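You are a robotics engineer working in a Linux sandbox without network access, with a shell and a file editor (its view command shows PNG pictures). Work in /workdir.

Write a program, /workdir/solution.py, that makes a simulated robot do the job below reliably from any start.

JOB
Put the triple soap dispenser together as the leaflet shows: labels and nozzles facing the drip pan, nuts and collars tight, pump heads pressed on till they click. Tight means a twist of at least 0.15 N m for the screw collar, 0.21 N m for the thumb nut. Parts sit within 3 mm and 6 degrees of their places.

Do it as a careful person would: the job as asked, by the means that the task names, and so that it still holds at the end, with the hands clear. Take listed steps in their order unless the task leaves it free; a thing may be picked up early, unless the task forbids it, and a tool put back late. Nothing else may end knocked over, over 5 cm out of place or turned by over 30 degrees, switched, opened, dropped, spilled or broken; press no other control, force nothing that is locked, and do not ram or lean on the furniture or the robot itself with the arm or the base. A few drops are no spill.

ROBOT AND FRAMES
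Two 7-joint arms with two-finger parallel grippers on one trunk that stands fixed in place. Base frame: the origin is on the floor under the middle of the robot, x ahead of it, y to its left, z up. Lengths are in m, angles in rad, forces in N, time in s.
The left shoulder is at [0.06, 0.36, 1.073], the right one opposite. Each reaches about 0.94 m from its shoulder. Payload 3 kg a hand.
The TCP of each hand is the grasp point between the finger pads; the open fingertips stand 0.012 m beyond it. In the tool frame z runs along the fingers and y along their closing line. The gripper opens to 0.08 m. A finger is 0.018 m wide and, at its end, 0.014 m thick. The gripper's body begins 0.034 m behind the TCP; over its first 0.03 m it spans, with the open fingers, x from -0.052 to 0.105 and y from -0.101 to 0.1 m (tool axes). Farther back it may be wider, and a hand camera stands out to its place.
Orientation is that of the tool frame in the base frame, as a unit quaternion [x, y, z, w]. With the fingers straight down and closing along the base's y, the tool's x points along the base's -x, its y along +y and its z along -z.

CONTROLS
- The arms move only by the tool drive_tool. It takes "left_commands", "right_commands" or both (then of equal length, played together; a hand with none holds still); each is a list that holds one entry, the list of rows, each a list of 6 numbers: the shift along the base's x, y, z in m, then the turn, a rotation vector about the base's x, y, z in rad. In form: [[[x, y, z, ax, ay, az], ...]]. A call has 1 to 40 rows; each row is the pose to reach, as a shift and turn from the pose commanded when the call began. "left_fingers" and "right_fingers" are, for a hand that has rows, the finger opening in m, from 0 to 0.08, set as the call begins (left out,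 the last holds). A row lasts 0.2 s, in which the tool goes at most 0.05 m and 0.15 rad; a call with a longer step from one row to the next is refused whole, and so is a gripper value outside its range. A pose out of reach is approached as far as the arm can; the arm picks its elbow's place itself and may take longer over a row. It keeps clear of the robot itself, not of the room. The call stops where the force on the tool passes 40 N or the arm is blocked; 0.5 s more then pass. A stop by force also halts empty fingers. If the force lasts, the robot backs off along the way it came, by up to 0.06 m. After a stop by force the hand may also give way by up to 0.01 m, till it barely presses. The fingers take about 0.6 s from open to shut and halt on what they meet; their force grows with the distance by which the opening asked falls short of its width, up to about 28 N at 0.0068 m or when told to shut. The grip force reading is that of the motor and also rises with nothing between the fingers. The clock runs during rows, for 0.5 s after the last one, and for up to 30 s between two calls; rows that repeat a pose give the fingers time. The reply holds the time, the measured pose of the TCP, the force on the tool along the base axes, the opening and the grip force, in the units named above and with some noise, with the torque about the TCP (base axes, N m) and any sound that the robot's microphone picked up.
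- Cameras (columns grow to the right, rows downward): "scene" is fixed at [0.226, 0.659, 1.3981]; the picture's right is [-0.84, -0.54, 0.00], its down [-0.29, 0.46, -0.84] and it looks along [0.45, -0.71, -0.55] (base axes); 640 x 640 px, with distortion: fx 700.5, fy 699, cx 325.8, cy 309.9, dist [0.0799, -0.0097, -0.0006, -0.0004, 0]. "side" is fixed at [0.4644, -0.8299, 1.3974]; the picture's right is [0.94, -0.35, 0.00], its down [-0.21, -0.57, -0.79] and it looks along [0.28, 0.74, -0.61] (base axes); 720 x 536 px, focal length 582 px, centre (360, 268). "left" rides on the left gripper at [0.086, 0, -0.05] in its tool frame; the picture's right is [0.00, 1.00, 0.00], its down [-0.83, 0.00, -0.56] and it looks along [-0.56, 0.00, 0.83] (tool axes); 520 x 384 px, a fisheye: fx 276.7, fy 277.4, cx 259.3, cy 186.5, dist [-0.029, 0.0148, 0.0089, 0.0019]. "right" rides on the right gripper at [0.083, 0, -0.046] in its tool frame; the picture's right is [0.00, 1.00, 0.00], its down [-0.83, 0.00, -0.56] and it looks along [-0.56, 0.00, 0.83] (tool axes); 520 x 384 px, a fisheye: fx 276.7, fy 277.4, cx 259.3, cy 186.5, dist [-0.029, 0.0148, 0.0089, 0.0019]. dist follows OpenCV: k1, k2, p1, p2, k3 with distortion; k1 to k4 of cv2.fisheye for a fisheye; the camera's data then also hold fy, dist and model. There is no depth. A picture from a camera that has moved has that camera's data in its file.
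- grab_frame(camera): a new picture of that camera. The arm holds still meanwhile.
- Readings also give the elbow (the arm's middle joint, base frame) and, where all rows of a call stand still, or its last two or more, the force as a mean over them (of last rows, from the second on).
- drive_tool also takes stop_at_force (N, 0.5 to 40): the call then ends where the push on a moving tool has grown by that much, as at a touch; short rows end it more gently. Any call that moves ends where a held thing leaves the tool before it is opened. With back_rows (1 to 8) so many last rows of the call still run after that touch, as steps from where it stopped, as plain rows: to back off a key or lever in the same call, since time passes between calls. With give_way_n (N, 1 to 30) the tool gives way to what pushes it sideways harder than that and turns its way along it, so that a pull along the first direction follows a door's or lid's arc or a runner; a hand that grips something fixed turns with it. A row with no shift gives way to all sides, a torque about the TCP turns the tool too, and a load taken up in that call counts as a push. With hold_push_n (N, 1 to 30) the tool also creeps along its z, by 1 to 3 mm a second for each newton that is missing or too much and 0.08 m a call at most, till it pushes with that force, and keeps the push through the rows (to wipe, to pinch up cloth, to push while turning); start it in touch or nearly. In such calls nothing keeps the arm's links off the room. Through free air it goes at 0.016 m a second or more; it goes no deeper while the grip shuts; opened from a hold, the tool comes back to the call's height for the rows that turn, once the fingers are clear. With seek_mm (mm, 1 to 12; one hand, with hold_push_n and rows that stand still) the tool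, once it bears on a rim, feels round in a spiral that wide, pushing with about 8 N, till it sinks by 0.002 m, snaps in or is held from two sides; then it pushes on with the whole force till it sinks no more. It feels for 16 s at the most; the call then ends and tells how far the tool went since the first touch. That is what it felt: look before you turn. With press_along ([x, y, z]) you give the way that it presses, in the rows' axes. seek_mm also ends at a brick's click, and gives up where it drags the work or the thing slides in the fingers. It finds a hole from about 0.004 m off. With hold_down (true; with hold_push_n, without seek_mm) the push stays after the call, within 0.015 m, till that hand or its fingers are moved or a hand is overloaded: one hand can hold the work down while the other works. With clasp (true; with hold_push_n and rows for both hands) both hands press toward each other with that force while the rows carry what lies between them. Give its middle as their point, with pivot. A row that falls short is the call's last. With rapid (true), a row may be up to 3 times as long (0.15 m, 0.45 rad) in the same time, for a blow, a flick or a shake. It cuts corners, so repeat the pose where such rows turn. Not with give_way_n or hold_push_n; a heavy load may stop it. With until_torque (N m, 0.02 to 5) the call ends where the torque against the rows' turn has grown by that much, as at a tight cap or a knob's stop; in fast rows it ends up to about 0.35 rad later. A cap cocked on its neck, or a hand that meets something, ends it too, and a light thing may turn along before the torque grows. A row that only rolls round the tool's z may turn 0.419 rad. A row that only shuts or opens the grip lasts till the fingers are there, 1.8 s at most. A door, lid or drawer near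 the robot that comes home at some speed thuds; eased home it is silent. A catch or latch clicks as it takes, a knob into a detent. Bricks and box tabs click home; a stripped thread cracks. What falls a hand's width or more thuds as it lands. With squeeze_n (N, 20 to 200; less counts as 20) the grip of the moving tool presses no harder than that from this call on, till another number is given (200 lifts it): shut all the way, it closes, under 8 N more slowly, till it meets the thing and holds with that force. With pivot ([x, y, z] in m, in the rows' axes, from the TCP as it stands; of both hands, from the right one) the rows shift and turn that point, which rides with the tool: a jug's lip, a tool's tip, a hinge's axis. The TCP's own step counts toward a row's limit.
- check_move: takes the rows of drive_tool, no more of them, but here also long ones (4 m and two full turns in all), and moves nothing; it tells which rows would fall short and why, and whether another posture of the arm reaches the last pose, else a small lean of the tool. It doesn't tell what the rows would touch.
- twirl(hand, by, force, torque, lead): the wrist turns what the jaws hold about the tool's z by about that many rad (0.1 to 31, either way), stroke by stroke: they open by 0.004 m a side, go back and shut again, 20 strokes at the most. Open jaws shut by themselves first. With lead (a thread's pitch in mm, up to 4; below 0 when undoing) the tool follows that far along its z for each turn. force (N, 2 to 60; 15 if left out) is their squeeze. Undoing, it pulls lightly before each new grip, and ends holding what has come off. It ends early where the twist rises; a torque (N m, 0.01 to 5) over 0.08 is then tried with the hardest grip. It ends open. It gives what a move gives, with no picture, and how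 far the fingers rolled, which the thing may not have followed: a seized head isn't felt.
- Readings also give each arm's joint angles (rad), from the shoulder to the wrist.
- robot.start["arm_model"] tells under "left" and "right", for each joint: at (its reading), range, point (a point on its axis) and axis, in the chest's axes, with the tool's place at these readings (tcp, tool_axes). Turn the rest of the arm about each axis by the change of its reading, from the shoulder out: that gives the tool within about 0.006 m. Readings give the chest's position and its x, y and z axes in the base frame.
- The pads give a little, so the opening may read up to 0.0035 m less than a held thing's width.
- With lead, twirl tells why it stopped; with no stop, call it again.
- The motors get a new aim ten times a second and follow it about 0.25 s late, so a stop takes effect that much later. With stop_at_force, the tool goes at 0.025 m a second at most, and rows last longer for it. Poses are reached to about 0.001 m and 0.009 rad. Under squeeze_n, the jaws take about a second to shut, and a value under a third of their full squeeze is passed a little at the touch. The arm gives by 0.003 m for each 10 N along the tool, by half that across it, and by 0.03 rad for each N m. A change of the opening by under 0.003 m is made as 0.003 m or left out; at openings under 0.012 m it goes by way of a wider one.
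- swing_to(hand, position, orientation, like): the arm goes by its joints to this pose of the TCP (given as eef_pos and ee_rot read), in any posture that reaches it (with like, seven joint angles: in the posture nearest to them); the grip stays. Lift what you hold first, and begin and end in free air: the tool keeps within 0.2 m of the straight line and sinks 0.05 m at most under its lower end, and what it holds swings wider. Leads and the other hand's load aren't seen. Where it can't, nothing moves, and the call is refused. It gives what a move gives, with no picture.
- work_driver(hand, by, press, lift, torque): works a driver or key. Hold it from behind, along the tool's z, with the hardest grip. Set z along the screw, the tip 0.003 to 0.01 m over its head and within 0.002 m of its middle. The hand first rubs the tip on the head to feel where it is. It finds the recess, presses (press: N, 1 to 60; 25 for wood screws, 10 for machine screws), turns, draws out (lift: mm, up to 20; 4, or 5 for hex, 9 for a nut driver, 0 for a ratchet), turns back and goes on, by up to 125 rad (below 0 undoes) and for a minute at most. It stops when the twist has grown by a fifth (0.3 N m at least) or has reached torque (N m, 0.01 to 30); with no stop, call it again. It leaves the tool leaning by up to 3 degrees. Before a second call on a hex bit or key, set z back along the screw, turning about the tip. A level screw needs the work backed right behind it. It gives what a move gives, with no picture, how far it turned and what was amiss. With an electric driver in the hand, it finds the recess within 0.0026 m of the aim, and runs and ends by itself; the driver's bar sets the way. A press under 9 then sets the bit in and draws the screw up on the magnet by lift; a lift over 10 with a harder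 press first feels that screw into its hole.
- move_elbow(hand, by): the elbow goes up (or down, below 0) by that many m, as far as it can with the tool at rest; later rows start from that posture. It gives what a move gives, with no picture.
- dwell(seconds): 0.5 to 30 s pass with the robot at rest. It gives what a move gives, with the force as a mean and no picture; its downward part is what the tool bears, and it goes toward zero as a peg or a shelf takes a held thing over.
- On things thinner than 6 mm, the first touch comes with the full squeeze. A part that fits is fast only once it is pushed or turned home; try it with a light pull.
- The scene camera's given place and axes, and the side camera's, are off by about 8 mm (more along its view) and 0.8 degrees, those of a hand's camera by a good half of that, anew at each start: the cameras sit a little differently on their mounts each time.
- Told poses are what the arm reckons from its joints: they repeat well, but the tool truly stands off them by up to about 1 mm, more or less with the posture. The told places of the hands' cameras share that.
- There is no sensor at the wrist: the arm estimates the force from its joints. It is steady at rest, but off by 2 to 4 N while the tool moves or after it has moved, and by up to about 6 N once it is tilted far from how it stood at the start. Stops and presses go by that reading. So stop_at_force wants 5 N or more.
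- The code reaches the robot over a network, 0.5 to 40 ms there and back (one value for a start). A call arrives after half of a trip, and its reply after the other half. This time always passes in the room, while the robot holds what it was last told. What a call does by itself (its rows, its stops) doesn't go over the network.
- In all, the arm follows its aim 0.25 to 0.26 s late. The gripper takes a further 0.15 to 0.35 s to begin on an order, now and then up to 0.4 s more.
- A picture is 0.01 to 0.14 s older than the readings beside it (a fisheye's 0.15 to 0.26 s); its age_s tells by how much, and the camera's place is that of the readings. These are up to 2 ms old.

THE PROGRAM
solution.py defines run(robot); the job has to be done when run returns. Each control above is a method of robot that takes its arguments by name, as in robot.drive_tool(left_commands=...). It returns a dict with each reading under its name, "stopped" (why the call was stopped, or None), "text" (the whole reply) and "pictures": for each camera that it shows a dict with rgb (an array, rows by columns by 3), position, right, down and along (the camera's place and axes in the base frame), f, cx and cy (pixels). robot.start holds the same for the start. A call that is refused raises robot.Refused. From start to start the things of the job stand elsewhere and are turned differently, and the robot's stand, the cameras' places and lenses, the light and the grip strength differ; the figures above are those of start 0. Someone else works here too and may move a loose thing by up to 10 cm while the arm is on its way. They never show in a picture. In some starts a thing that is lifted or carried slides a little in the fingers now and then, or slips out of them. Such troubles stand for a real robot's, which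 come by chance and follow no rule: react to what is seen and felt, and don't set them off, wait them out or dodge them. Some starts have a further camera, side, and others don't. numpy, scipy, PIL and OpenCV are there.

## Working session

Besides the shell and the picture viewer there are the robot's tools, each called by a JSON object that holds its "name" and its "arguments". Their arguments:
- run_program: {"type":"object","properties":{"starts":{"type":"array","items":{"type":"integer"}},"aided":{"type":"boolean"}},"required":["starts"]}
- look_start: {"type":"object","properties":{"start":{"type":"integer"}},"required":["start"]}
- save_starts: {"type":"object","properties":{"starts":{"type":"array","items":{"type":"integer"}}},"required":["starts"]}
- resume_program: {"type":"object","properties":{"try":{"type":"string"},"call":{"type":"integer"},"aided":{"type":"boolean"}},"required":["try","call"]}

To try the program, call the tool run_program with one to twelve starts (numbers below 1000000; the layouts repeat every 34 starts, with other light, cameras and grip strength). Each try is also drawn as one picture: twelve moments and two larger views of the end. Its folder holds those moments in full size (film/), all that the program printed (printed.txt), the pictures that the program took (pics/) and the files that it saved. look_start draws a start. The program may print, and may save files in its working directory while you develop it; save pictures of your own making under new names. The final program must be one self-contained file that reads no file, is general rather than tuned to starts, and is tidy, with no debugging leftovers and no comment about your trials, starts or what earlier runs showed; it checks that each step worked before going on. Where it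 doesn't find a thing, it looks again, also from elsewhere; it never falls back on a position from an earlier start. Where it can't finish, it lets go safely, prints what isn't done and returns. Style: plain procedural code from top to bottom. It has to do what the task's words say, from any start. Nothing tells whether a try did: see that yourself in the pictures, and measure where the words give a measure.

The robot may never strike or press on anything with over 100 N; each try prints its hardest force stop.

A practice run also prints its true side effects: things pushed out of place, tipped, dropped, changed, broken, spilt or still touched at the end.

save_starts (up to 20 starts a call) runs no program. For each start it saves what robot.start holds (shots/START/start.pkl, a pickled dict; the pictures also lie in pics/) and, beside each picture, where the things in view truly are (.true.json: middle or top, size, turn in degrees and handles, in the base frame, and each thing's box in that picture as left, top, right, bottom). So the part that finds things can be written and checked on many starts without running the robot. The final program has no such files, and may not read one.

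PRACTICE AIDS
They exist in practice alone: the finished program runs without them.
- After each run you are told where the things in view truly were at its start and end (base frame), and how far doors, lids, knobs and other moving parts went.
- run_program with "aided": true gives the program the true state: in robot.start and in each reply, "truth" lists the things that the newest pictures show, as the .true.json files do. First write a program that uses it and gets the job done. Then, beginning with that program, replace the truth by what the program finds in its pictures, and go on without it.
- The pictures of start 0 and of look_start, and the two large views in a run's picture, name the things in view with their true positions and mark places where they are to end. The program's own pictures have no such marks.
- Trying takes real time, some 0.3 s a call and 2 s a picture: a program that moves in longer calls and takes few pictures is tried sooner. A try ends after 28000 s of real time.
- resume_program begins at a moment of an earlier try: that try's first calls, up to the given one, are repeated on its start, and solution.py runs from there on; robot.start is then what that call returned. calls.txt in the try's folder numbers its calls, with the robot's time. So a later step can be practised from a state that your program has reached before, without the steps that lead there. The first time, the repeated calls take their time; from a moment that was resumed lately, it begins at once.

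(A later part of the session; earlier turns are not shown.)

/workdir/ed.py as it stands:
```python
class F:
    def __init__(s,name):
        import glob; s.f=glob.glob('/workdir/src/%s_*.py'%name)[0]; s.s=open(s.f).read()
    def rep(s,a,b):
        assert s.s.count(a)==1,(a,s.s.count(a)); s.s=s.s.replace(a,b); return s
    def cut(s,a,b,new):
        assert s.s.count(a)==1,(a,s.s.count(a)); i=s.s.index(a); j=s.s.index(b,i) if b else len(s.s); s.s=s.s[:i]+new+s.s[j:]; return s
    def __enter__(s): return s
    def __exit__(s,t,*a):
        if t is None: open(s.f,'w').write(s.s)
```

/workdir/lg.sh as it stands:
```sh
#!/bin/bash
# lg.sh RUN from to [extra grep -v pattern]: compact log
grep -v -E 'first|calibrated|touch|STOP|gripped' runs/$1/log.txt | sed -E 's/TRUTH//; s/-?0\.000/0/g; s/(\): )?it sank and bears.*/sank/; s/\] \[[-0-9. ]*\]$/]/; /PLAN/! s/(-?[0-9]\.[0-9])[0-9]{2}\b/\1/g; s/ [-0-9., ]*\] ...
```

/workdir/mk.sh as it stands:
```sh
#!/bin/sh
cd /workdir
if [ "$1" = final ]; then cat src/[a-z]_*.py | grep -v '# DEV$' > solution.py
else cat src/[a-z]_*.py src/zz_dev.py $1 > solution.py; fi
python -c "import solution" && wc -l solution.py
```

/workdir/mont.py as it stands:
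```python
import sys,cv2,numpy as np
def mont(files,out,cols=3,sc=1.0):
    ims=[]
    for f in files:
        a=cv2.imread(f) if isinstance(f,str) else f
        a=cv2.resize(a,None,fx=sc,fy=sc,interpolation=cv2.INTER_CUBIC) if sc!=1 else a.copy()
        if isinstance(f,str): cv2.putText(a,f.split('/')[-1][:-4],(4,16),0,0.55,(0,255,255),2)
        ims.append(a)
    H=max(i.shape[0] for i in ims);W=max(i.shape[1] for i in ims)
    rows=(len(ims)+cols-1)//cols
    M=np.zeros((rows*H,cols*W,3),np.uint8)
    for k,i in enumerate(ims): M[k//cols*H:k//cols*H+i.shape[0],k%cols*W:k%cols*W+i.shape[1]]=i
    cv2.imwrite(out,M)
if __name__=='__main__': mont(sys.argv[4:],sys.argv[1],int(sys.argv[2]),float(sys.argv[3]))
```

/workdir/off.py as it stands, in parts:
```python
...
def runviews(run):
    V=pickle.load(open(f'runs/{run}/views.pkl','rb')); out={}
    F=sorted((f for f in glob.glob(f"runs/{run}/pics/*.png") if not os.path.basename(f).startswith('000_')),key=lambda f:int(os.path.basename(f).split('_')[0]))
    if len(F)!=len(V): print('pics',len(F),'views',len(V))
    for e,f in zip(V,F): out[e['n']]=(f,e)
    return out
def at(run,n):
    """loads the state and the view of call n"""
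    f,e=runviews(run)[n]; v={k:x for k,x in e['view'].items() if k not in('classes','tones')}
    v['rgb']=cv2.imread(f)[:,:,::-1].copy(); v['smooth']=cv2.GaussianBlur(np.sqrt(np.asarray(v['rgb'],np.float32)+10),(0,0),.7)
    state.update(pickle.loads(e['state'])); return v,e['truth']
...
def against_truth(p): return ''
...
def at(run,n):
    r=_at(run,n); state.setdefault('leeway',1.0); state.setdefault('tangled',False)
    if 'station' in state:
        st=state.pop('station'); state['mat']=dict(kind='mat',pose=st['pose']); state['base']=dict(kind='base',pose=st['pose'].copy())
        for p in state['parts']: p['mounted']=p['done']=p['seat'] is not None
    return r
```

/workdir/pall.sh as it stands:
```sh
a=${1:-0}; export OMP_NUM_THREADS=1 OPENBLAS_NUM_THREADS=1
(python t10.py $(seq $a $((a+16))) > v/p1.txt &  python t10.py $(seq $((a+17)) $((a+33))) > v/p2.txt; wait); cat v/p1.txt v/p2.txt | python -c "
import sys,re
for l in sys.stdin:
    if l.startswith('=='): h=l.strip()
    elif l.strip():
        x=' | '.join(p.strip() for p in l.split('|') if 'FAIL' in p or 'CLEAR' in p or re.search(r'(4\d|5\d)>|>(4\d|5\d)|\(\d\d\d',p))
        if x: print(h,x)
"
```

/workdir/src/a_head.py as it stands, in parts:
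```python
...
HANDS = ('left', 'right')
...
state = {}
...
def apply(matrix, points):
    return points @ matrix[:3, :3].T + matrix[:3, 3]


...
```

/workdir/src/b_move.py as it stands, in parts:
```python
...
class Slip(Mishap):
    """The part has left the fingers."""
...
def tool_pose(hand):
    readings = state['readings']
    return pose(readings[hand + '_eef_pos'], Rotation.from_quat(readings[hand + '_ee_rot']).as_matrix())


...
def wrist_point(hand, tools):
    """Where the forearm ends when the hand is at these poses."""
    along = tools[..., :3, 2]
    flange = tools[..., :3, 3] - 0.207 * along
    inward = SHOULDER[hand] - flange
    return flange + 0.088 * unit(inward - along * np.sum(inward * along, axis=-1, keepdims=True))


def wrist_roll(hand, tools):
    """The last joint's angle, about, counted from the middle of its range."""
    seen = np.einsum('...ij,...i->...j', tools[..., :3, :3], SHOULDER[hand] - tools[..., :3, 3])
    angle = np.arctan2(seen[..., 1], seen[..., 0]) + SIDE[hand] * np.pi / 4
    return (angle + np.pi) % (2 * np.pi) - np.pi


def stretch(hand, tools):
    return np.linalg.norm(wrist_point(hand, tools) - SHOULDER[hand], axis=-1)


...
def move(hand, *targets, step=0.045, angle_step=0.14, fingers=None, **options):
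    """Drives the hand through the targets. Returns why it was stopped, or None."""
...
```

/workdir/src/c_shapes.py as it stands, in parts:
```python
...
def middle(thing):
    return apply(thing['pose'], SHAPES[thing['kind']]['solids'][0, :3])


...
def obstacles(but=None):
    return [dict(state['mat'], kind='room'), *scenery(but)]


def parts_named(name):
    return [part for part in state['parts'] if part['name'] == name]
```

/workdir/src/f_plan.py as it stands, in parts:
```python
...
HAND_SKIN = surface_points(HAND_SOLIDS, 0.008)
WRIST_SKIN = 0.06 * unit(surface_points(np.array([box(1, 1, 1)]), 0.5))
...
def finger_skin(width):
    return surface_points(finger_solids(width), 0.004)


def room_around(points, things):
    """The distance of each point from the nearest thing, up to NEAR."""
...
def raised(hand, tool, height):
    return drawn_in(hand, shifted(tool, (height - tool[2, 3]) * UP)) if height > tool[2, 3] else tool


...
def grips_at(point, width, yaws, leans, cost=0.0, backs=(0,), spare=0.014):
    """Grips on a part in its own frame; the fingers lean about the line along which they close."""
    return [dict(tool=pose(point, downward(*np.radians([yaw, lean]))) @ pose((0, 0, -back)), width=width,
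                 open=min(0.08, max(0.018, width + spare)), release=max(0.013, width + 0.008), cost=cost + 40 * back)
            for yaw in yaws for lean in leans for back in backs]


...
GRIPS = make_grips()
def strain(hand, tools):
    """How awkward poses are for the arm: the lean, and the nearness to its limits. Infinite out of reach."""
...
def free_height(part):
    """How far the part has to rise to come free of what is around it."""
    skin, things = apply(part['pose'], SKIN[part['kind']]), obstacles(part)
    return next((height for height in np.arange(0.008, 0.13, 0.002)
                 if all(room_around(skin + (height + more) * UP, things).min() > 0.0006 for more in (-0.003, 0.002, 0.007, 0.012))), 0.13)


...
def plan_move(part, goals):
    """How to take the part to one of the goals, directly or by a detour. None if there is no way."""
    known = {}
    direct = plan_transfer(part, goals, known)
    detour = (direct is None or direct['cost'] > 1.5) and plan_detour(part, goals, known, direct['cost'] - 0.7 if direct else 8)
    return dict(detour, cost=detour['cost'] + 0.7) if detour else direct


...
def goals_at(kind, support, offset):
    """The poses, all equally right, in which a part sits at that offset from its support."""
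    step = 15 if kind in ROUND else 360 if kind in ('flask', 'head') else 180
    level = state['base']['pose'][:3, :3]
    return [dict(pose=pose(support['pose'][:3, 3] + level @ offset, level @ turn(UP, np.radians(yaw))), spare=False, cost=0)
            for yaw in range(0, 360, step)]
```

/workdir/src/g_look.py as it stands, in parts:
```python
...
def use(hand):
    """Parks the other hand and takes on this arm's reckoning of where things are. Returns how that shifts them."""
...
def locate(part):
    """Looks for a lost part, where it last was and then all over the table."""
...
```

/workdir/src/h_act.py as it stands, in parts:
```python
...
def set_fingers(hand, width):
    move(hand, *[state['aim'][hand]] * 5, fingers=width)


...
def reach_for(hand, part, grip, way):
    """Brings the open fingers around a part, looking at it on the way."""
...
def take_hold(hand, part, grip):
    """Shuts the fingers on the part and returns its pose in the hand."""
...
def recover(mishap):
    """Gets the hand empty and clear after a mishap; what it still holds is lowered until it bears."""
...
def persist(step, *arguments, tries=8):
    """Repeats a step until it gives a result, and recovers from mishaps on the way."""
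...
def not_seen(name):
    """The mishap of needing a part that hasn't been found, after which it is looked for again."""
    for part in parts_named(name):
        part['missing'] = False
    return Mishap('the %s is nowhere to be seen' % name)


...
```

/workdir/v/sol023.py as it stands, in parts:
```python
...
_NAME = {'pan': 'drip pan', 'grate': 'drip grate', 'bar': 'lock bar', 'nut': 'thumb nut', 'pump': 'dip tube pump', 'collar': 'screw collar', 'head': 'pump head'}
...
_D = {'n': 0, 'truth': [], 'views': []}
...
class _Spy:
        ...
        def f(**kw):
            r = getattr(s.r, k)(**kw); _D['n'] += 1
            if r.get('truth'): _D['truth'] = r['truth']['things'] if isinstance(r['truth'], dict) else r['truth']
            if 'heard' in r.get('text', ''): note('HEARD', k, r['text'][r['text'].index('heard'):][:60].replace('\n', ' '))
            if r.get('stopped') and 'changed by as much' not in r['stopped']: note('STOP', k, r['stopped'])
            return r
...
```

View /workdir/v/o.png

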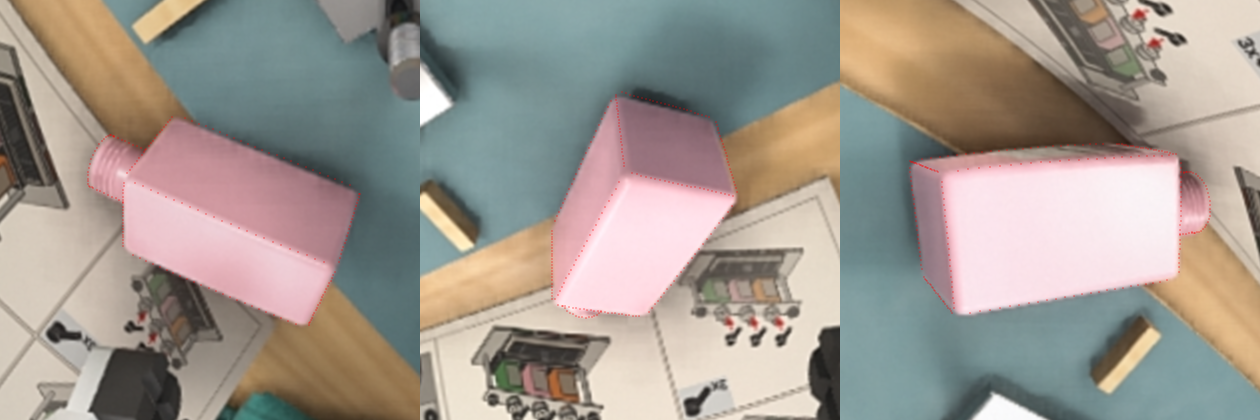

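```bash
cd /workdir && cat > t24.py <<'E'
from off import *
run,name=sys.argv[1:3]
R=runviews(run); v,T=at(run,max(R)); part=[p for p in parts_named(name) if not p['done']][0]; part['lost']=False
L=np.linalg.inv(state['mat']['pose'])@part['pose']; print(L[:3], 'rise',free_height(part))
things=obstacles(part); out=[]
for g in GRIPS[part['kind']]:
    for hand in HANDS:
        a=part['pose']@g['tool']; lean=np.degrees(np.arccos(-a[2,2]))
        if lean<61:
            body=np.vstack([apply(a, HAND_SKIN), wrist_point(hand, a) + WRIST_SKIN])
            out.append((float(stretch(hand,a)),hand,g['width'],g['tool'][:3,3].round(3),round(lean),float(strain(hand,a)),a[:3,2].round(2),'roll',float(wrist_roll(hand,a)),'fing',1000*room_around(apply(a,finger_skin(round(g['open'],3))),things).min(),'body',1000*room_around(body,things).min()))
for e in sorted(out,key=lambda e:e[0])[:14]: print('  ',*[round(x,3) if isinstance(x,float) else x for x in e])
E
python t24.py 026_start30 conditioner
```

```text
[[ 0.1807 -0.7755  0.6049  0.0881]
 [-0.007  -0.6161 -0.7877  0.2252]
 [ 0.9835  0.1381 -0.1168  0.0292]] rise 0.07600000000000001
   0.74 left 0.048 [0.008 0.    0.017] 15 inf [ 0.04 -0.26 -0.96] roll -3.038 fing 0.222 body 4.359
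   0.74 left 0.048 [ 0.008 -0.     0.017] 15 inf [ 0.04 -0.26 -0.96] roll 0.104 fing 0.222 body 6.88
   0.76 left 0.048 [0.008 0.    0.042] 15 inf [ 0.04 -0.26 -0.96] roll -3.02 fing -8.806 body -10.764
   0.76 left 0.048 [ 0.008 -0.     0.042] 15 inf [ 0.04 -0.26 -0.96] roll 0.121 fing -8.806 body -5.288
   0.771 right 0.025 [0.002 0.004 0.108] 54 inf [ 0.47  0.67 -0.58] roll 1.634 fing -14.947 body -15.494
   0.771 right 0.025 [0.002 0.004 0.108] 54 inf [ 0.47  0.67 -0.58] roll -1.507 fing -14.947 body -15.494
   0.775 right 0.025 [0.    0.    0.108] 54 inf [ 0.47  0.67 -0.58] roll 1.634 fing -14.982 body -16.25
   0.775 right 0.025 [0.    0.    0.108] 54 inf [ 0.47  0.67 -0.58] roll -1.507 fing -14.982 body -15.451
   0.78 left 0.048 [0.008 0.    0.067] 15 inf [ 0.04 -0.26 -0.96] roll -3.003 fing -14.649 body -20.412
   0.78 left 0.048 [ 0.008 -0.     0.067] 15 inf [ 0.04 -0.26 -0.96] roll 0.139 fing -14.649 body -20.412
   0.786 right 0.025 [0.003 0.003 0.108] 40 inf [ 0.31  0.57 -0.76] roll 1.367 fing -14.95 body -17.884
   0.786 right 0.025 [0.003 0.003 0.108] 40 inf [ 0.31  0.57 -0.76] roll -1.775 fing -14.95 body -14.48
   0.789 right 0.025 [0.    0.    0.108] 40 inf [ 0.31  0.57 -0.76] roll 1.367 fing -14.953 body -17.369
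   0.789 right 0.025 [0.    0.    0.108] 40 inf [ 0.31  0.57 -0.76] roll -1.775 fing -14.953 body -14.971
```

```bash
cd /workdir && for r in runs/02[236]_start*; do grep -A4 -E "left the tool" $r/log.txt | grep -v -E "MISHAP" | sed -E 's/STOP drive_tool stopped in//; s/: the held.*//; s/TRUTH//' | cut -c1-110 | sed "s|^|${r#runs/} |" | head -4; done; grep -h -B1 -A1 HEARD runs/026*/log.txt | grep HEARD | cut -d' ' -f3- | sort | uniq -c | sort -rn | head
```

```text
022_start2 489 t1111  row 10 (left hand)
022_start2 506 t1133 station 0.46 [8.2 19.8 -0.0]
022_start2 522 t1153 found nut 0.02662 (err [-3.2 3.8 60.5] tilt 3/0)
022_start2 522 t1153 found nut 0.42 (err [-15.0 160.6 -117.0] tilt 9/0)
022_start9 120 t204  row 4 (left hand)
022_start9 137 t229 found bar 0.18 (err [-3.5 0.0 146.7] tilt 2/0 dyaw 0)
022_start9 137 t229 found bar 0.87 (err [-0.495 0.291 0.528] tilt 0/0 dyaw -0)
022_start9 137 t229 PLAN bar left 2.06 spare [0.391 -0.001 -0.921 0.849 0.035 0.770] [0.388 -0.047 -0.921 0.607 -0.064 0.
023_start3 502 t1073  row 8 (right hand)
023_start3 519 t1097 found collar 0.02804 (err [19.6 -10.9 148.7] tilt 1/0)
023_start3 519 t1097 found collar 0.61 (err [-0.7 1.9 1.0] tilt 0/0)
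023_start3 519 t1097 PLAN collar right 0.15 seat [-0.000 0.000 -1.000 0.666 0.003 0.767] [0.000 0.000 -1.000 0.763 -0.269
026_start11 143 t242  row 4 (right hand)
026_start11 160 t263 found bar 0.08243 (err [-0.5 0.4 117.0] tilt 1/0 dyaw 1)
026_start11 160 t263 found bar 0.87 (err [-0.685 0.301 -0.189] tilt 0/0 dyaw 0)
026_start11 160 t263 PLAN bar right 1.60 spare [0.309 0.003 -0.951 0.848 -0.086 0.769] [-0.307 0.037 -0.951 0.606 -0.114 0
026_start14 123 t217  row 9 (left hand)
026_start14 140 t242 found grate 0.04457 (err [-12.6 19.2 129.6] tilt 2/0 dyaw 14)
026_start14 140 t242 found grate 0.69 (err [0.247 -0.482 0.164] tilt 0/0 dyaw -180)
026_start14 140 t242 PLAN grate left 0.37 seat [-0.000 0.000 -1.000 0.617 -0.133 0.781] [0.000 -0.000 -1.000 0.703 -0.000 
026_start16 448 t1024  row 6 (right hand)
026_start16 465 t1051 found head 0.005511 (err [-21.9 -44.8 80.6] tilt 3/13 dyaw -16)
026_start16 465 t1051 found head 0.61 (err [-0.038 0.637 0.653] tilt 13/13 dyaw -1)
026_start26 199 t333  row 1 (left hand)
026_start26 216 t356 found body wash 0.16 (err [-3.1 0.0 39.6] tilt 1/0 dyaw 0)
026_start26 216 t356 found body wash 0.48 (err [0.039 -0.775 0.136] tilt 0/0 dyaw -178)
026_start26 216 t356 PLAN body wash left 0.54 seat [-0.162 -0.131 -0.978 0.744 0.216 0.858] [0.180 -0.104 -0.978 0.765 -0.
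026_start30 210 t345  row 4 (left hand)
026_start30 226 t366 found conditioner 0.03714 (err [-69.9 55.4 177.8] tilt 1/97 dyaw 156)
026_start30 226 t366 found conditioner 0.58 (err [0.962 -0.398 0.449] tilt 97/97 dyaw 77)
      3 HEARD drive_tool heard: snap
```

```bash
cd /workdir && ./lg.sh 026_start13 505 560; echo; ./lg.sh 026_start15 275 300 ; ./lg.sh 026_start15 410 440
```

```text
507 t1098 PLAN head right 0.91 spare [0.044 0.108 -0.993 0.720 -0.291 0.767] [0 0 -1.000 0.686 -0.441 0.758] 0.0628
514 t1121 MISHAP the fingers met something on their way to the head
531 t1141 base 0.71 [0.6 0.4 -0.0] -0.001048 [0.7 -0.0 0.7]
547 t1161 found head 0.62 (err [0.0 -0.6 1.0] tilt 1/0 dyaw 0)
547 t1161 found head 0.51 (err [0.1 -0.6 0.9] tilt 1/0 dyaw 0)
547 t1161 PLAN head right 1.40 spare [0.009 0.216 -0.976 0.720 -0.292 0.771] [-0.147 0.147 -0.978 0.672 -0.476 0.761] 0.0628

280 t457 confirm nut 0.10 0.01428 [-0.6 -0.6 -0.0] (err [97.2 24.3 -0.3] tilt 0/0)
280 t457 MISHAP the nut is not where it was
297 t476 found nut 05208 (err [96.6 24.4 -0.8] tilt 0/0)
297 t476 found nut 0.65 (err [80.6 104.3 0.3] tilt 0/0)
297 t476 PLAN nut right 0.16 seat [0 0 -1.000 0.713 -0.370 0.766] [0 0 -1.000 0.765 -0.130 0.884] 0.0273
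411 t841 held head 0.85 [-0.0 0.3 -0.0] [-0.0 -0.4 0.2] (err [-0.2 -1.5 -0.9] tilt 0/2 dyaw -0) 0.0627
413 t844 lowered head 0.69 True [00 00]
417 t849 MISHAP there is no way to move the nut
435 t878 found nut 0.64 (err [32.7 -133.7 -111.0] tilt 1/0)
435 t878 MISHAP there is no way to move the nut
```

```bash
cd /workdir && python - <<'E'
from ed import F
with F('f') as f:
    f.rep("""range(0, 360, 90), (90, -90, 110, -110), 6 * abs(z - 0.045), (0.008,))],""",
"""range(0, 360, 90), (90, -90, 110, -110), 6 * abs(z - 0.045), (0.008,))]
        + [grip for z in (0.012, 0.025) for grip in grips_at((0, 0, z), 0.048, range(0, 360, 90), (125, -125, 140, -140), 0.3, (0.008,))],""")
E
./mk.sh; cat >> t24.py <<'E'
t0=time.time(); p=plan_move(part,goals_at(part['kind'],state['base'],np.array((0,0,.012)))); print(p and (p['hand'],p['cost'],p['goal']['spare'],p['pick']['tool'][:3,2]),time.time()-t0)
E
python t24.py 026_start30 conditioner | sed -n '4,8p;$p'
cat > droptest.py <<'E'
_OFF = {'flask': (0, 0, .012), 'nut': (0, .13, .1175), 'pump': (0, 0, .128), 'collar': (0, 0, .1215), 'head': (0, 0, .152), 'pan': (-.062, 0, .012), 'grate': (-.062, 0, .016)}
def assemble():
    rng = np.random.default_rng(int(1e4 * state['robot'].start['left_eef_pos'][0]))
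    P = state['parts']; pick = lambda k, n: [p for p in P if p['kind'] == k][:n]
    for part in pick('collar', 3) + pick('nut', 2) + pick('head', 3) + pick('flask', 2) + pick('pump', 2) + pick('grate', 1) + pick('pan', 1):
        kind = part['kind']; h = rng.uniform(.09, .13) if kind == 'pump' else rng.uniform(.04, .10)
        goals = goals_at(kind, state['base'], np.array(_OFF[kind])); before = [None]
        def step():
            if part['lost']: raise not_seen(part['name'])
            plan = plan_move(part, goals)
            if not plan: return 'none'
            hand, way = plan['hand'], plan['pick']; use(hand)
            reach_for(hand, part, plan['grip'], way); before[0] = middle(part)
            plan['held'] = take_hold(hand, part, plan['grip']); state['retreat'] = None
            move(hand, raised(hand, tool_pose(hand), tool_pose(hand)[2, 3] + h), step=.015)
            set_fingers(hand, plan['grip']['width'] + .004)
            part.update(pose=tool_pose(hand) @ plan['held'], lost=True)
            return 'dropped'
        try:
            if persist(step, tries=3) == 'none': continue
            recover(Slip('drop')); n0 = _D['n']
            locate(part)
            T = [t for t in _D['truth'] if t['name'] == _NAME.get(part['name'], part['name'] + ' flask')]
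            plan = None if part['lost'] else plan_move(part, goals)
            note('DROP', part['name'], n0, h, 'LOST' if part['lost'] else 'found', 1000 * (middle(part) - before[0]), against_truth(part), 'plan %.1f' % plan['cost'] if plan else 'NOPLAN', [(t['tilt'], int(1000 * np.linalg.norm(t['centre'] - before[0]))) for t in T])
        except Mishap as m: note('SKIP', part['name'], str(m))
_note = note
def note(*a):
    _D['last'] = a[1] if a[0] == 'MISHAP' else None
    _note(*a)
E
./mk.sh droptest.py
```

```text
1797 solution.py
   0.678 left 0.048 [0.005 0.    0.006] 44 inf [ 0.35 -0.6  -0.72] roll 2.954 fing 8.905 body 12.718
   0.678 left 0.048 [ 0.005 -0.     0.006] 44 0.765 [ 0.35 -0.6  -0.72] roll -0.187 fing 8.905 body -4.224
   0.688 left 0.048 [0.005 0.    0.019] 44 inf [ 0.35 -0.6  -0.72] roll 2.966 fing -0.127 body 5.332
   0.688 left 0.048 [ 0.005 -0.     0.019] 44 0.794 [ 0.35 -0.6  -0.72] roll -0.176 fing -0.127 body -4.428
   0.7 left 0.048 [0.007 0.    0.007] 29 inf [ 0.2  -0.45 -0.87] roll 3.133 fing 6.949 body 17.239
('left', np.float64(5.807231948680176), True, array([ 0.2003, -0.4454, -0.8726])) 3.1224186420440674
1827 solution.py
```

```bash
cd /workdir && (bash pall.sh 0 > v/pall0.txt 2>&1; bash pall.sh 34 > v/pall34.txt 2>&1) > /dev/null 2>&1 &
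```

```text
(no output)
```

{"name": "run_program", "arguments": {"starts": [1,12,18,20,22,24,29,31], "aided": true}}

```text
start 1: the program ran to its end; ended at 1117 s after 702 calls; force stops 0; side effects: none; picture: runs/027_start1/film.png
truly, at the start (base frame, m): shampoo flask middle [0.834, 0.21, 0.807], turned -37.0 degrees; dip tube pump middle [0.654, -0.223, 0.818], turned -90.0 degrees; conditioner flask middle [0.635, 0.225, 0.807], turned -96.0 degrees; dip tube pump middle [0.72, -0.223, 0.818], turned -90.0 degrees; body wash flask middle [0.719, 0.2, 0.807], turned 150.0 degrees; dip tube pump middle [0.786, -0.223, 0.818], turned -90.0 degrees; lock bar middle [0.848, 0.0, 0.764], turned -90.0 degrees; drip pan middle [0.605, 0.1, 0.758], turned -90.0 degrees; drip grate middle [0.605, -0.114, 0.773], turned -90.0 degrees; screw collar middle [0.677, 0.342, 0.757], turned -131.0 degrees; pump head middle [0.63, -0.29, 0.759], turned -90.0 degrees; screw collar middle [0.761, 0.294, 0.757], turned -27.0 degrees; pump head middle [0.72, -0.29, 0.759], turned -90.0 degrees; screw collar middle [0.824, 0.336, 0.757], turned -29.0 degrees; pump head middle [0.822, -0.289, 0.759], turned -15.0 degrees; thumb nut middle [0.689, -0.336, 0.757], turned 31.0 degrees
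truly, at the end (base frame, m): shampoo flask middle [0.83, 0.21, 0.807], turned -37.0 degrees; dip tube pump middle [0.654, -0.223, 0.818], turned -92.0 degrees; conditioner flask middle [0.629, 0.23, 0.807], turned -98.0 degrees; dip tube pump middle [0.721, -0.223, 0.818], turned -91.0 degrees; body wash flask middle [0.719, 0.2, 0.807], turned 150.0 degrees; dip tube pump middle [0.786, -0.223, 0.818], turned -90.0 degrees; lock bar middle [0.848, 0.0, 0.764], turned -90.0 degrees; drip pan middle [0.63, 0.085, 0.758], turned -90.0 degrees; drip grate middle [0.605, -0.114, 0.773], turned -90.0 degrees; screw collar middle [0.677, 0.342, 0.757], turned -131.0 degrees; pump head middle [0.611, -0.289, 0.757], turned -85.0 degrees; screw collar middle [0.76, 0.294, 0.757], turned -26.0 degrees; pump head middle [0.706, -0.281, 0.758], turned -121.0 degrees; screw collar middle [0.824, 0.336, 0.757], turned -29.0 degrees; pump head middle [0.822, -0.289, 0.759], turned -15.0 degrees; thumb nut middle [0.688, -0.337, 0.757], turned 31.0 degrees
seated 0 calls 702 real 1178

start 12: the program ran to its end; ended at 974 s after 612 calls; force stops 0; side effects: none; picture: runs/027_start12/film.png
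truly, at the start (base frame, m): shampoo flask middle [0.814, 0.191, 0.807], turned -78.0 degrees; dip tube pump middle [0.654, -0.223, 0.818], turned -90.0 degrees; conditioner flask middle [0.635, 0.225, 0.807], turned -96.0 degrees; dip tube pump middle [0.72, -0.223, 0.818], turned -90.0 degrees; body wash flask middle [0.722, 0.213, 0.807], turned -86.0 degrees; dip tube pump middle [0.786, -0.223, 0.818], turned -90.0 degrees; lock bar middle [0.848, 0.0, 0.764], turned -90.0 degrees; drip pan middle [0.605, 0.1, 0.758], turned -90.0 degrees; drip grate middle [0.605, -0.114, 0.773], turned -90.0 degrees; screw collar middle [0.652, 0.292, 0.757], turned 8.0 degrees; pump head middle [0.64, -0.36, 0.759], turned -155.0 degrees; screw collar middle [0.731, 0.364, 0.757], turned 161.0 degrees; pump head middle [0.72, -0.29, 0.759], turned -90.0 degrees; screw collar middle [0.809, 0.342, 0.757], turned 156.0 degrees; pump head middle [0.825, -0.378, 0.759], turned 4.0 degrees; thumb nut middle [0.642, -0.273, 0.757], turned -119.0 degrees
truly, at the end (base frame, m): shampoo flask middle [0.813, 0.191, 0.807], turned -79.0 degrees; dip tube pump middle [0.653, -0.224, 0.818], turned -92.0 degrees; conditioner flask middle [0.635, 0.225, 0.807], turned -96.0 degrees; dip tube pump middle [0.72, -0.224, 0.818], turned -134.0 degrees; body wash flask middle [0.722, 0.213, 0.807], turned -86.0 degrees; dip tube pump middle [0.786, -0.223, 0.818], turned -90.0 degrees; lock bar middle [0.848, 0.0, 0.764], turned -90.0 degrees; drip pan middle [0.605, 0.1, 0.758], turned -90.0 degrees; drip grate middle [0.605, -0.115, 0.773], turned -90.0 degrees; screw collar middle [0.652, 0.292, 0.757], turned 8.0 degrees; pump head middle [0.637, -0.355, 0.757], turned -155.0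 degrees; screw collar middle [0.731, 0.365, 0.757], turned 160.0 degrees; pump head middle [0.72, -0.29, 0.759], turned -90.0 degrees; screw collar middle [0.806, 0.337, 0.757], turned 158.0 degrees; pump head middle [0.825, -0.378, 0.759], turned 3.0 degrees; thumb nut middle [0.642, -0.273, 0.757], turned -119.0 degrees
seated 0 calls 612 real 1063

start 18: the program ran to its end; ended at 916 s after 568 calls; force stops 0; side effects: none; picture: runs/027_start18/film.png
truly, at the start (base frame, m): shampoo flask middle [0.8, 0.222, 0.807], turned 150.0 degrees; dip tube pump middle [0.654, -0.223, 0.818], turned -90.0 degrees; conditioner flask middle [0.691, 0.226, 0.807], turned 72.0 degrees; dip tube pump middle [0.72, -0.223, 0.818], turned -90.0 degrees; body wash flask middle [0.786, 0.443, 0.764], turned -154.0 degrees; dip tube pump middle [0.786, -0.223, 0.818], turned -90.0 degrees; lock bar middle [0.848, 0.0, 0.764], turned -90.0 degrees; drip pan middle [0.605, 0.1, 0.758], turned -90.0 degrees; drip grate middle [0.605, -0.114, 0.773], turned -90.0 degrees; screw collar middle [0.66, 0.315, 0.757], turned -90.0 degrees; pump head middle [0.633, -0.282, 0.759], turned -44.0 degrees; screw collar middle [0.685, 0.369, 0.757], turned 64.0 degrees; pump head middle [0.72, -0.29, 0.759], turned -90.0 degrees; screw collar middle [0.727, 0.294, 0.757], turned 95.0 degrees; pump head middle [0.824, -0.29, 0.759], turned -63.0 degrees; thumb nut middle [0.674, -0.346, 0.757], turned -127.0 degrees
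truly, at the end (base frame, m): shampoo flask middle [0.8, 0.222, 0.807], turned 150.0 degrees; dip tube pump middle [0.653, -0.223, 0.818], turned -97.0 degrees; conditioner flask middle [0.691, 0.226, 0.807], turned 72.0 degrees; dip tube pump middle [0.72, -0.223, 0.818], turned -90.0 degrees; body wash flask middle [0.786, 0.443, 0.764], turned -154.0 degrees; dip tube pump middle [0.786, -0.223, 0.818], turned -90.0 degrees; lock bar middle [0.848, 0.0, 0.764], turned -90.0 degrees; drip pan middle [0.604, 0.1, 0.758], turned -90.0 degrees; drip grate middle [0.605, -0.114, 0.773], turned -90.0 degrees; screw collar middle [0.659, 0.314, 0.757], turned -90.0 degrees; pump head middle [0.633, -0.283, 0.759], turned -44.0 degrees; screw collar middle [0.685, 0.369, 0.757], turned 65.0 degrees; pump head middle [0.72, -0.29, 0.759], turned -90.0 degrees; screw collar middle [0.727, 0.294, 0.757], turned 95.0 degrees; pump head middle [0.825, -0.29, 0.759], turned -63.0 degrees; thumb nut middle [0.665, -0.298, 0.757], turned -128.0 degrees
seated 0 calls 568 real 1014

start 20: the program ran to its end; ended at 1003 s after 615 calls; force stops 0; side effects: none; picture: runs/027_start20/film.png
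truly, at the start (base frame, m): shampoo flask middle [0.864, 0.147, 0.807], turned 59.0 degrees; dip tube pump middle [0.654, -0.323, 0.818], turned -90.0 degrees; conditioner flask middle [0.635, 0.125, 0.807], turned -96.0 degrees; dip tube pump middle [0.72, -0.323, 0.818], turned -90.0 degrees; body wash flask middle [0.718, 0.089, 0.807], turned 178.0 degrees; dip tube pump middle [0.786, -0.323, 0.818], turned -90.0 degrees; lock bar middle [0.848, -0.1, 0.764], turned -90.0 degrees; drip pan middle [0.605, 0.0, 0.758], turned -90.0 degrees; drip grate middle [0.605, -0.214, 0.773], turned -90.0 degrees; screw collar middle [0.824, 0.266, 0.757], turned -10.0 degrees; pump head middle [0.63, -0.39, 0.759], turned -90.0 degrees; screw collar middle [0.643, 0.2, 0.757], turned -156.0 degrees; pump head middle [0.72, -0.39, 0.759], turned -90.0 degrees; screw collar middle [0.753, 0.24, 0.757], turned -112.0 degrees; pump head middle [0.793, -0.382, 0.759], turned 167.0 degrees; thumb nut middle [0.678, -0.464, 0.757], turned -178.0 degrees
truly, at the end (base frame, m): shampoo flask middle [0.864, 0.146, 0.807], turned 57.0 degrees; dip tube pump middle [0.654, -0.324, 0.818], turned -57.0 degrees; conditioner flask middle [0.636, 0.125, 0.807], turned -96.0 degrees; dip tube pump middle [0.719, -0.323, 0.818], turned -88.0 degrees; body wash flask middle [0.718, 0.089, 0.807], turned 178.0 degrees; dip tube pump middle [0.786, -0.323, 0.818], turned -90.0 degrees; lock bar middle [0.848, -0.1, 0.764], turned -90.0 degrees; drip pan middle [0.631, -0.015, 0.758], turned -90.0 degrees; drip grate middle [0.605, -0.214, 0.773], turned -90.0 degrees; screw collar middle [0.824, 0.266, 0.757], turned -10.0 degrees; pump head middle [0.627, -0.433, 0.759], turned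 58.0 degrees; screw collar middle [0.643, 0.2, 0.757], turned -156.0 degrees; pump head middle [0.72, -0.39, 0.759], turned -90.0 degrees; screw collar middle [0.753, 0.239, 0.757], turned -112.0 degrees; pump head middle [0.793, -0.382, 0.759], turned 166.0 degrees; thumb nut middle [0.678, -0.465, 0.757], turned -178.0 degrees
seated 0 calls 615 real 1067

start 22: the program ran to its end; ended at 930 s after 589 calls; force stops 0; side effects: none; picture: runs/027_start22/film.png
truly, at the start (base frame, m): shampoo flask middle [0.857, 0.271, 0.807], turned 130.0 degrees; dip tube pump middle [0.654, -0.223, 0.818], turned -90.0 degrees; conditioner flask middle [0.635, 0.225, 0.807], turned -96.0 degrees; dip tube pump middle [0.72, -0.223, 0.818], turned -90.0 degrees; body wash flask middle [0.728, 0.225, 0.807], turned -87.0 degrees; dip tube pump middle [0.786, -0.223, 0.818], turned -90.0 degrees; lock bar middle [0.848, 0.0, 0.764], turned -90.0 degrees; drip pan middle [0.605, 0.1, 0.758], turned -90.0 degrees; drip grate middle [0.605, -0.114, 0.773], turned -90.0 degrees; screw collar middle [0.747, 0.369, 0.757], turned 13.0 degrees; pump head middle [0.63, -0.29, 0.759], turned -90.0 degrees; screw collar middle [0.675, 0.319, 0.757], turned -169.0 degrees; pump head middle [0.72, -0.29, 0.759], turned -90.0 degrees; screw collar middle [0.815, 0.363, 0.757], turned -73.0 degrees; pump head middle [0.81, -0.29, 0.759], turned -90.0 degrees; thumb nut middle [0.692, -0.34, 0.757], turned 149.0 degrees
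truly, at the end (base frame, m): shampoo flask middle [0.857, 0.271, 0.807], turned 130.0 degrees; dip tube pump middle [0.654, -0.223, 0.818], turned -90.0 degrees; conditioner flask middle [0.635, 0.225, 0.807], turned -96.0 degrees; dip tube pump middle [0.721, -0.223, 0.818], turned -97.0 degrees; body wash flask middle [0.728, 0.225, 0.807], turned -87.0 degrees; dip tube pump middle [0.786, -0.223, 0.818], turned -90.0 degrees; lock bar middle [0.848, 0.0, 0.764], turned -90.0 degrees; drip pan middle [0.606, 0.1, 0.758], turned -90.0 degrees; drip grate middle [0.605, -0.114, 0.773], turned -90.0 degrees; screw collar middle [0.747, 0.369, 0.757], turned 13.0 degrees; pump head middle [0.627, -0.28, 0.758], turned -139.0 degrees; screw collar middle [0.675, 0.32, 0.757], turned -169.0 degrees; pump head middle [0.721, -0.293, 0.759], turned -81.0 degrees; screw collar middle [0.815, 0.365, 0.757], turned -72.0 degrees; pump head middle [0.81, -0.29, 0.759], turned -90.0 degrees; thumb nut middle [0.691, -0.34, 0.757], turned 149.0 degrees
seated 0 calls 589 real 981

start 24: the program ran to its end; ended at 1002 s after 620 calls; force stops 0; side effects: none; picture: runs/027_start24/film.png
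truly, at the start (base frame, m): shampoo flask middle [0.86, 0.161, 0.807], turned 162.0 degrees; dip tube pump middle [0.654, -0.273, 0.818], turned -90.0 degrees; conditioner flask middle [0.74, 0.15, 0.807], turned -78.0 degrees; dip tube pump middle [0.72, -0.273, 0.818], turned -90.0 degrees; body wash flask middle [0.671, 0.397, 0.764], turned -111.0 degrees; dip tube pump middle [0.786, -0.273, 0.818], turned -90.0 degrees; lock bar middle [0.848, -0.05, 0.764], turned -90.0 degrees; drip pan middle [0.605, 0.05, 0.758], turned -90.0 degrees; drip grate middle [0.605, -0.164, 0.773], turned -90.0 degrees; screw collar middle [0.66, 0.265, 0.757], turned -90.0 degrees; pump head middle [0.642, -0.328, 0.759], turned 68.0 degrees; screw collar middle [0.808, 0.315, 0.757], turned 92.0 degrees; pump head middle [0.732, -0.329, 0.759], turned 101.0 degrees; screw collar middle [0.81, 0.233, 0.757], turned 23.0 degrees; pump head middle [0.834, -0.376, 0.757], turned 1.0 degrees; thumb nut middle [0.667, -0.379, 0.757], turned -83.0 degrees
truly, at the end (base frame, m): shampoo flask middle [0.86, 0.161, 0.807], turned 162.0 degrees; dip tube pump middle [0.655, -0.273, 0.818], turned -90.0 degrees; conditioner flask middle [0.739, 0.151, 0.807], turned -78.0 degrees; dip tube pump middle [0.719, -0.272, 0.818], turned -90.0 degrees; body wash flask middle [0.671, 0.397, 0.764], turned -111.0 degrees; dip tube pump middle [0.786, -0.273, 0.818], turned -90.0 degrees; lock bar middle [0.848, -0.05, 0.764], turned -90.0 degrees; drip pan middle [0.605, 0.05, 0.758], turned -90.0 degrees; drip grate middle [0.604, -0.164, 0.773], turned -90.0 degrees; screw collar middle [0.66, 0.265, 0.757], turned -90.0 degrees; pump head middle [0.641, -0.327, 0.759], turned 68.0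 degrees; screw collar middle [0.807, 0.315, 0.757], turned 92.0 degrees; pump head middle [0.731, -0.33, 0.759], turned 101.0 degrees; screw collar middle [0.81, 0.232, 0.757], turned 23.0 degrees; pump head middle [0.833, -0.376, 0.757], turned 2.0 degrees; thumb nut middle [0.667, -0.379, 0.757], turned -83.0 degrees
seated 0 calls 620 real 1082

start 29: the program ran to its end; ended at 961 s after 585 calls; force stops 0; side effects: none; picture: runs/027_start29/film.png
truly, at the start (base frame, m): shampoo flask middle [0.734, 0.284, 0.807], turned 126.0 degrees; dip tube pump middle [0.654, -0.173, 0.818], turned -90.0 degrees; conditioner flask middle [0.635, 0.275, 0.807], turned -96.0 degrees; dip tube pump middle [0.72, -0.173, 0.818], turned -90.0 degrees; body wash flask middle [0.816, 0.425, 0.807], turned 101.0 degrees; dip tube pump middle [0.786, -0.173, 0.818], turned -90.0 degrees; lock bar middle [0.848, 0.05, 0.764], turned -90.0 degrees; drip pan middle [0.605, 0.15, 0.758], turned -90.0 degrees; drip grate middle [0.605, -0.064, 0.773], turned -90.0 degrees; screw collar middle [0.681, 0.379, 0.757], turned -30.0 degrees; pump head middle [0.652, -0.247, 0.759], turned -67.0 degrees; screw collar middle [0.74, 0.365, 0.757], turned -90.0 degrees; pump head middle [0.643, -0.308, 0.759], turned 69.0 degrees; screw collar middle [0.82, 0.365, 0.757], turned -90.0 degrees; pump head middle [0.81, -0.24, 0.759], turned -90.0 degrees; thumb nut middle [0.739, -0.294, 0.757], turned 46.0 degrees
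truly, at the end (base frame, m): shampoo flask middle [0.649, 0.335, 0.773], turned -178.0 degrees; dip tube pump middle [0.655, -0.173, 0.818], turned -90.0 degrees; conditioner flask middle [0.634, 0.274, 0.807], turned -94.0 degrees; dip tube pump middle [0.72, -0.173, 0.818], turned -90.0 degrees; body wash flask middle [0.816, 0.425, 0.807], turned 101.0 degrees; dip tube pump middle [0.786, -0.173, 0.818], turned -90.0 degrees; lock bar middle [0.848, 0.05, 0.764], turned -90.0 degrees; drip pan middle [0.606, 0.15, 0.758], turned -90.0 degrees; drip grate middle [0.606, -0.064, 0.773], turned -90.0 degrees; screw collar middle [0.68, 0.386, 0.757], turned -29.0 degrees; pump head middle [0.685, -0.198, 0.759], turned -71.0 degrees; screw collar middle [0.741, 0.364, 0.757], turned -90.0 degrees; pump head middle [0.643, -0.309, 0.759], turned 69.0 degrees; screw collar middle [0.82, 0.365, 0.757], turned -90.0 degrees; pump head middle [0.811, -0.24, 0.759], turned -90.0 degrees; thumb nut middle [0.739, -0.294, 0.757], turned 46.0 degrees
seated 0 calls 585 real 1065

start 31: the program ran to its end; ended at 1045 s after 649 calls; force stops 0; side effects: none; picture: runs/027_start31/film.png
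truly, at the start (base frame, m): shampoo flask middle [0.739, 0.379, 0.798], turned 3.0 degrees; dip tube pump middle [0.654, -0.273, 0.818], turned -90.0 degrees; conditioner flask middle [0.635, 0.175, 0.807], turned -96.0 degrees; dip tube pump middle [0.72, -0.273, 0.818], turned -90.0 degrees; body wash flask middle [0.717, 0.141, 0.807], turned -83.0 degrees; dip tube pump middle [0.786, -0.273, 0.818], turned -90.0 degrees; lock bar middle [0.848, -0.05, 0.764], turned -90.0 degrees; drip pan middle [0.605, 0.05, 0.758], turned -90.0 degrees; drip grate middle [0.605, -0.164, 0.773], turned -90.0 degrees; screw collar middle [0.629, 0.293, 0.757], turned 150.0 degrees; pump head middle [0.63, -0.34, 0.759], turned -90.0 degrees; screw collar middle [0.81, 0.197, 0.757], turned 0.0 degrees; pump head middle [0.72, -0.34, 0.759], turned -90.0 degrees; screw collar middle [0.753, 0.318, 0.757], turned 79.0 degrees; pump head middle [0.81, -0.34, 0.759], turned -90.0 degrees; thumb nut middle [0.677, -0.414, 0.757], turned -111.0 degrees
truly, at the end (base frame, m): shampoo flask middle [0.737, 0.351, 0.783], turned 20.0 degrees; dip tube pump middle [0.654, -0.273, 0.818], turned -90.0 degrees; conditioner flask middle [0.635, 0.175, 0.807], turned -96.0 degrees; dip tube pump middle [0.72, -0.274, 0.818], turned -90.0 degrees; body wash flask middle [0.717, 0.141, 0.807], turned -83.0 degrees; dip tube pump middle [0.786, -0.273, 0.818], turned -90.0 degrees; lock bar middle [0.848, -0.05, 0.764], turned -90.0 degrees; drip pan middle [0.606, 0.05, 0.758], turned -90.0 degrees; drip grate middle [0.606, -0.164, 0.773], turned -90.0 degrees; screw collar middle [0.686, 0.239, 0.757], turned 151.0 degrees; pump head middle [0.626, -0.324, 0.758], turned -132.0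 degrees; screw collar middle [0.81, 0.197, 0.757], turned 1.0 degrees; pump head middle [0.721, -0.34, 0.759], turned -90.0 degrees; screw collar middle [0.753, 0.313, 0.757], turned 79.0 degrees; pump head middle [0.808, -0.341, 0.757], turned -89.0 degrees; thumb nut middle [0.677, -0.412, 0.757], turned -110.0 degrees
seated 0 calls 649 real 1119
```

```bash
cd /workdir && for r in runs/027_start*; do grep -E "DROP|SKIP" $r/log.txt | grep -v -E "found.*tilt [0-3]/[0-3][ )].*plan" | sed -E 's/TRUTH//; s/ t[0-9]+ DROP//; s/(-?[0-9]+\.[0-9])[0-9]+/\1/g' | sed "s|^|${r#runs/027_} |" | cut -c1-170; done; cat runs/027*/log.txt | grep -c DROP; echo; cat v/pall0.txt | cut -c1-200 | grep -E "FAIL|CLEAR"; echo;  cat v/pall34.txt | cut -c1-200 | grep -E "FAIL"
```

```text
start1 338 head 322 0.0 found [-18.6 2.8 1.8] (err [-0.2 -0.5 1.4] tilt 11/13 dyaw 1) plan 2.3 [(13, 38), (0, 70), (0, 172)]
start1 409 head 352 0.0 LOST [-11.8 16.8 -8.0] (err [2.3 2.6 -7.1] tilt 10/85 dyaw 46) NOPLAN [(13, 128), (85, 34), (0, 82)]
start1 541 pump 483 0.1 LOST [0.8 -0.4 105.6] (err [0.3 -1.2 106.4] tilt 0/0) NOPLAN [(0, 22), (0, 70), (0, 134)]
start1 613 pump 556 0.0 LOST [-123.3 -379.4 -91.4] (err [-36.8 -377.7 -71.1] tilt 85/0) NOPLAN [(0, 68), (0, 22), (0, 70)]
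start12 188 t334 SKIP collar the collar is not where it was
start12 325 head 309 0.0 found [-3.0 4.6 2.4] (err [0.1 0.8 0.0] tilt 13/13 dyaw 0) plan 0.8 [(13, 24), (0, 112), (0, 176)]
start12 518 pump 461 0.1 LOST [253.9 88.7 -84.4] (err [122.5 68.1 -66.1] tilt 81/0) NOPLAN [(0, 21), (0, 69), (0, 133)]
start12 549 pump 533 0.1 found [190.4 297.9 -86.9] (err [125.7 320.5 -67.1] tilt 85/0) NOPLAN [(0, 71), (0, 21), (0, 68)]
start18 207 nut 191 0.0 found [-10.8 2.1 1.8] (err [130.9 -17.1 3.5] tilt 13/0) plan 0.9 [(0, 142)]
start18 440 pump 367 0.0 LOST [-129.6 292.3 -88.8] (err [-127.0 271.2 -68.8] tilt 84/0) NOPLAN [(0, 22), (0, 69), (0, 133)]
start18 506 pump 456 0.0 found [-196.8 -142.8 -84.8] (err [-136.6 -161.6 -65.7] tilt 82/0) plan 2.2 [(0, 71), (0, 22), (0, 68)]
start20 176 t311 SKIP collar the collar is not where it was
start20 316 head 300 0.0 found [-148.3 -2.2 -3.9] (err [-128.8 60.5 -10.3] tilt 22/180 dyaw 133) plan 1.1 [(180, 49), (0, 70), (0, 143)]
start20 469 pump 453 0.0 found [258.0 227.3 -87.0] (err [126.4 248.0 -68.4] tilt 80/0) NOPLAN [(0, 22), (0, 69), (0, 133)]
start20 533 pump 482 0.1 found [185.9 8.7 -89.9] (err [119.4 29.6 -68.7] tilt 87/0) NOPLAN [(0, 69), (0, 22), (0, 69)]
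start22 333 head 276 0.0 LOST [-0.7 14.7 -2.7] (err [2.5 5.0 -4.2] tilt 13/85 dyaw 48) NOPLAN [(85, 25), (0, 69), (0, 159)]
start22 365 head 349 0.0 found [-92.3 14.4 -3.5] (err [0.8 4.3 -4.2] tilt 10/85 dyaw 49) NOPLAN [(85, 113), (0, 19), (0, 69)]
start22 458 pump 442 0.1 found [266.2 256.0 -87.8] (err [134.8 233.7 -66.9] tilt 87/0) NOPLAN [(0, 21), (0, 69), (0, 133)]
start22 528 pump 471 0.1 LOST [-27.7 -371.8 -87.8] (err [-7.5 -372.2 -68.5] tilt 83/0) NOPLAN [(0, 69), (0, 21), (0, 69)]
start24 265 head 249 0.0 found [-0.2 -0.5 -0.6] (err [0.2 1.5 -0.1] tilt 12/13 dyaw 0) plan 0.5 [(0, 192), (0, 103), (13, 22)]
start24 472 pump 399 0.1 LOST [-148.5 -138.0 -87.1] (err [-131.7 -126.1 -61.3] tilt 100/0) NOPLAN [(0, 22), (0, 69), (0, 134)]
start24 560 pump 487 0.0 LOST [-213.1 -313.6 -87.1] (err [-156.0 -293.0 -66.9] tilt 85/0) NOPLAN [(0, 68), (0, 22), (0, 69)]
start29 145 collar 129 0.0 found [0.9 -0.0 -0.0] (err [0.9 -0.3 1.0] tilt 0/0) NOPLAN [(0, 61), (0, 1), (0, 78)]
start29 324 shampoo 308 0.0 found [-74.2 45.9 -21.7] (err [0.2 -0.2 -0.1] tilt 90/90 dyaw -68) plan 3.9 [(90, 102)]
start29 439 pump 366 0.0 LOST [-91.0 -374.9 -88.6] (err [-112.3 -372.2 -70.1] tilt 81/0) NOPLAN [(0, 21), (0, 68), (0, 133)]
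start29 524 pump 451 0.1 LOST [-154.0 -391.9 -86.4] (err [-108.6 -382.8 -64.5] tilt 89/0) NOPLAN [(0, 68), (0, 22), (0, 69)]
start31 290 head 274 0.0 found [-2.0 -0.1 1.5] (err [-0.0 1.4 -0.6] tilt 12/13 dyaw 0) NOPLAN [(0, 199), (0, 109), (13, 22)]
start31 360 head 303 0.0 LOST [-3.0 21.9 -1.5] (err [0.9 4.9 -3.5] tilt 9/85 dyaw 47) NOPLAN [(85, 28), (0, 70), (13, 158)]
start31 392 head 376 0.0 found [-239.2 -51.6 -10.0] (err [-132.5 -48.5 -6.2] tilt 8/85 dyaw -26) plan 1.1 [(85, 115), (0, 19), (13, 67)]
start31 424 shampoo 408 0.0 found [-5.6 -18.4 -8.1] (err [0.0 1.1 -0.4] tilt 68/68 dyaw -90) plan 1.3 [(68, 30)]
start31 486 pump 469 0.1 found [261.6 175.7 -87.4] (err [131.5 154.2 -66.1] tilt 90/0) NOPLAN [(0, 21), (0, 69), (0, 133)]
start31 589 pump 498 0.1 found [-220.4 570.1 -86.8] (err [-164.0 551.1 -68.1] tilt 83/0) plan 2.1 [(0, 69), (0, 21), (0, 69)]
106

== 5 0.0 nut CLEAR r18>18s:1.3 r24>24:1.5 (12s)

== 67 0.0 sham l0>0s:3.4 l55>35:2.3 (6s) | head CLEAR FAIL!!! [-0.05  -0.272] 14
```

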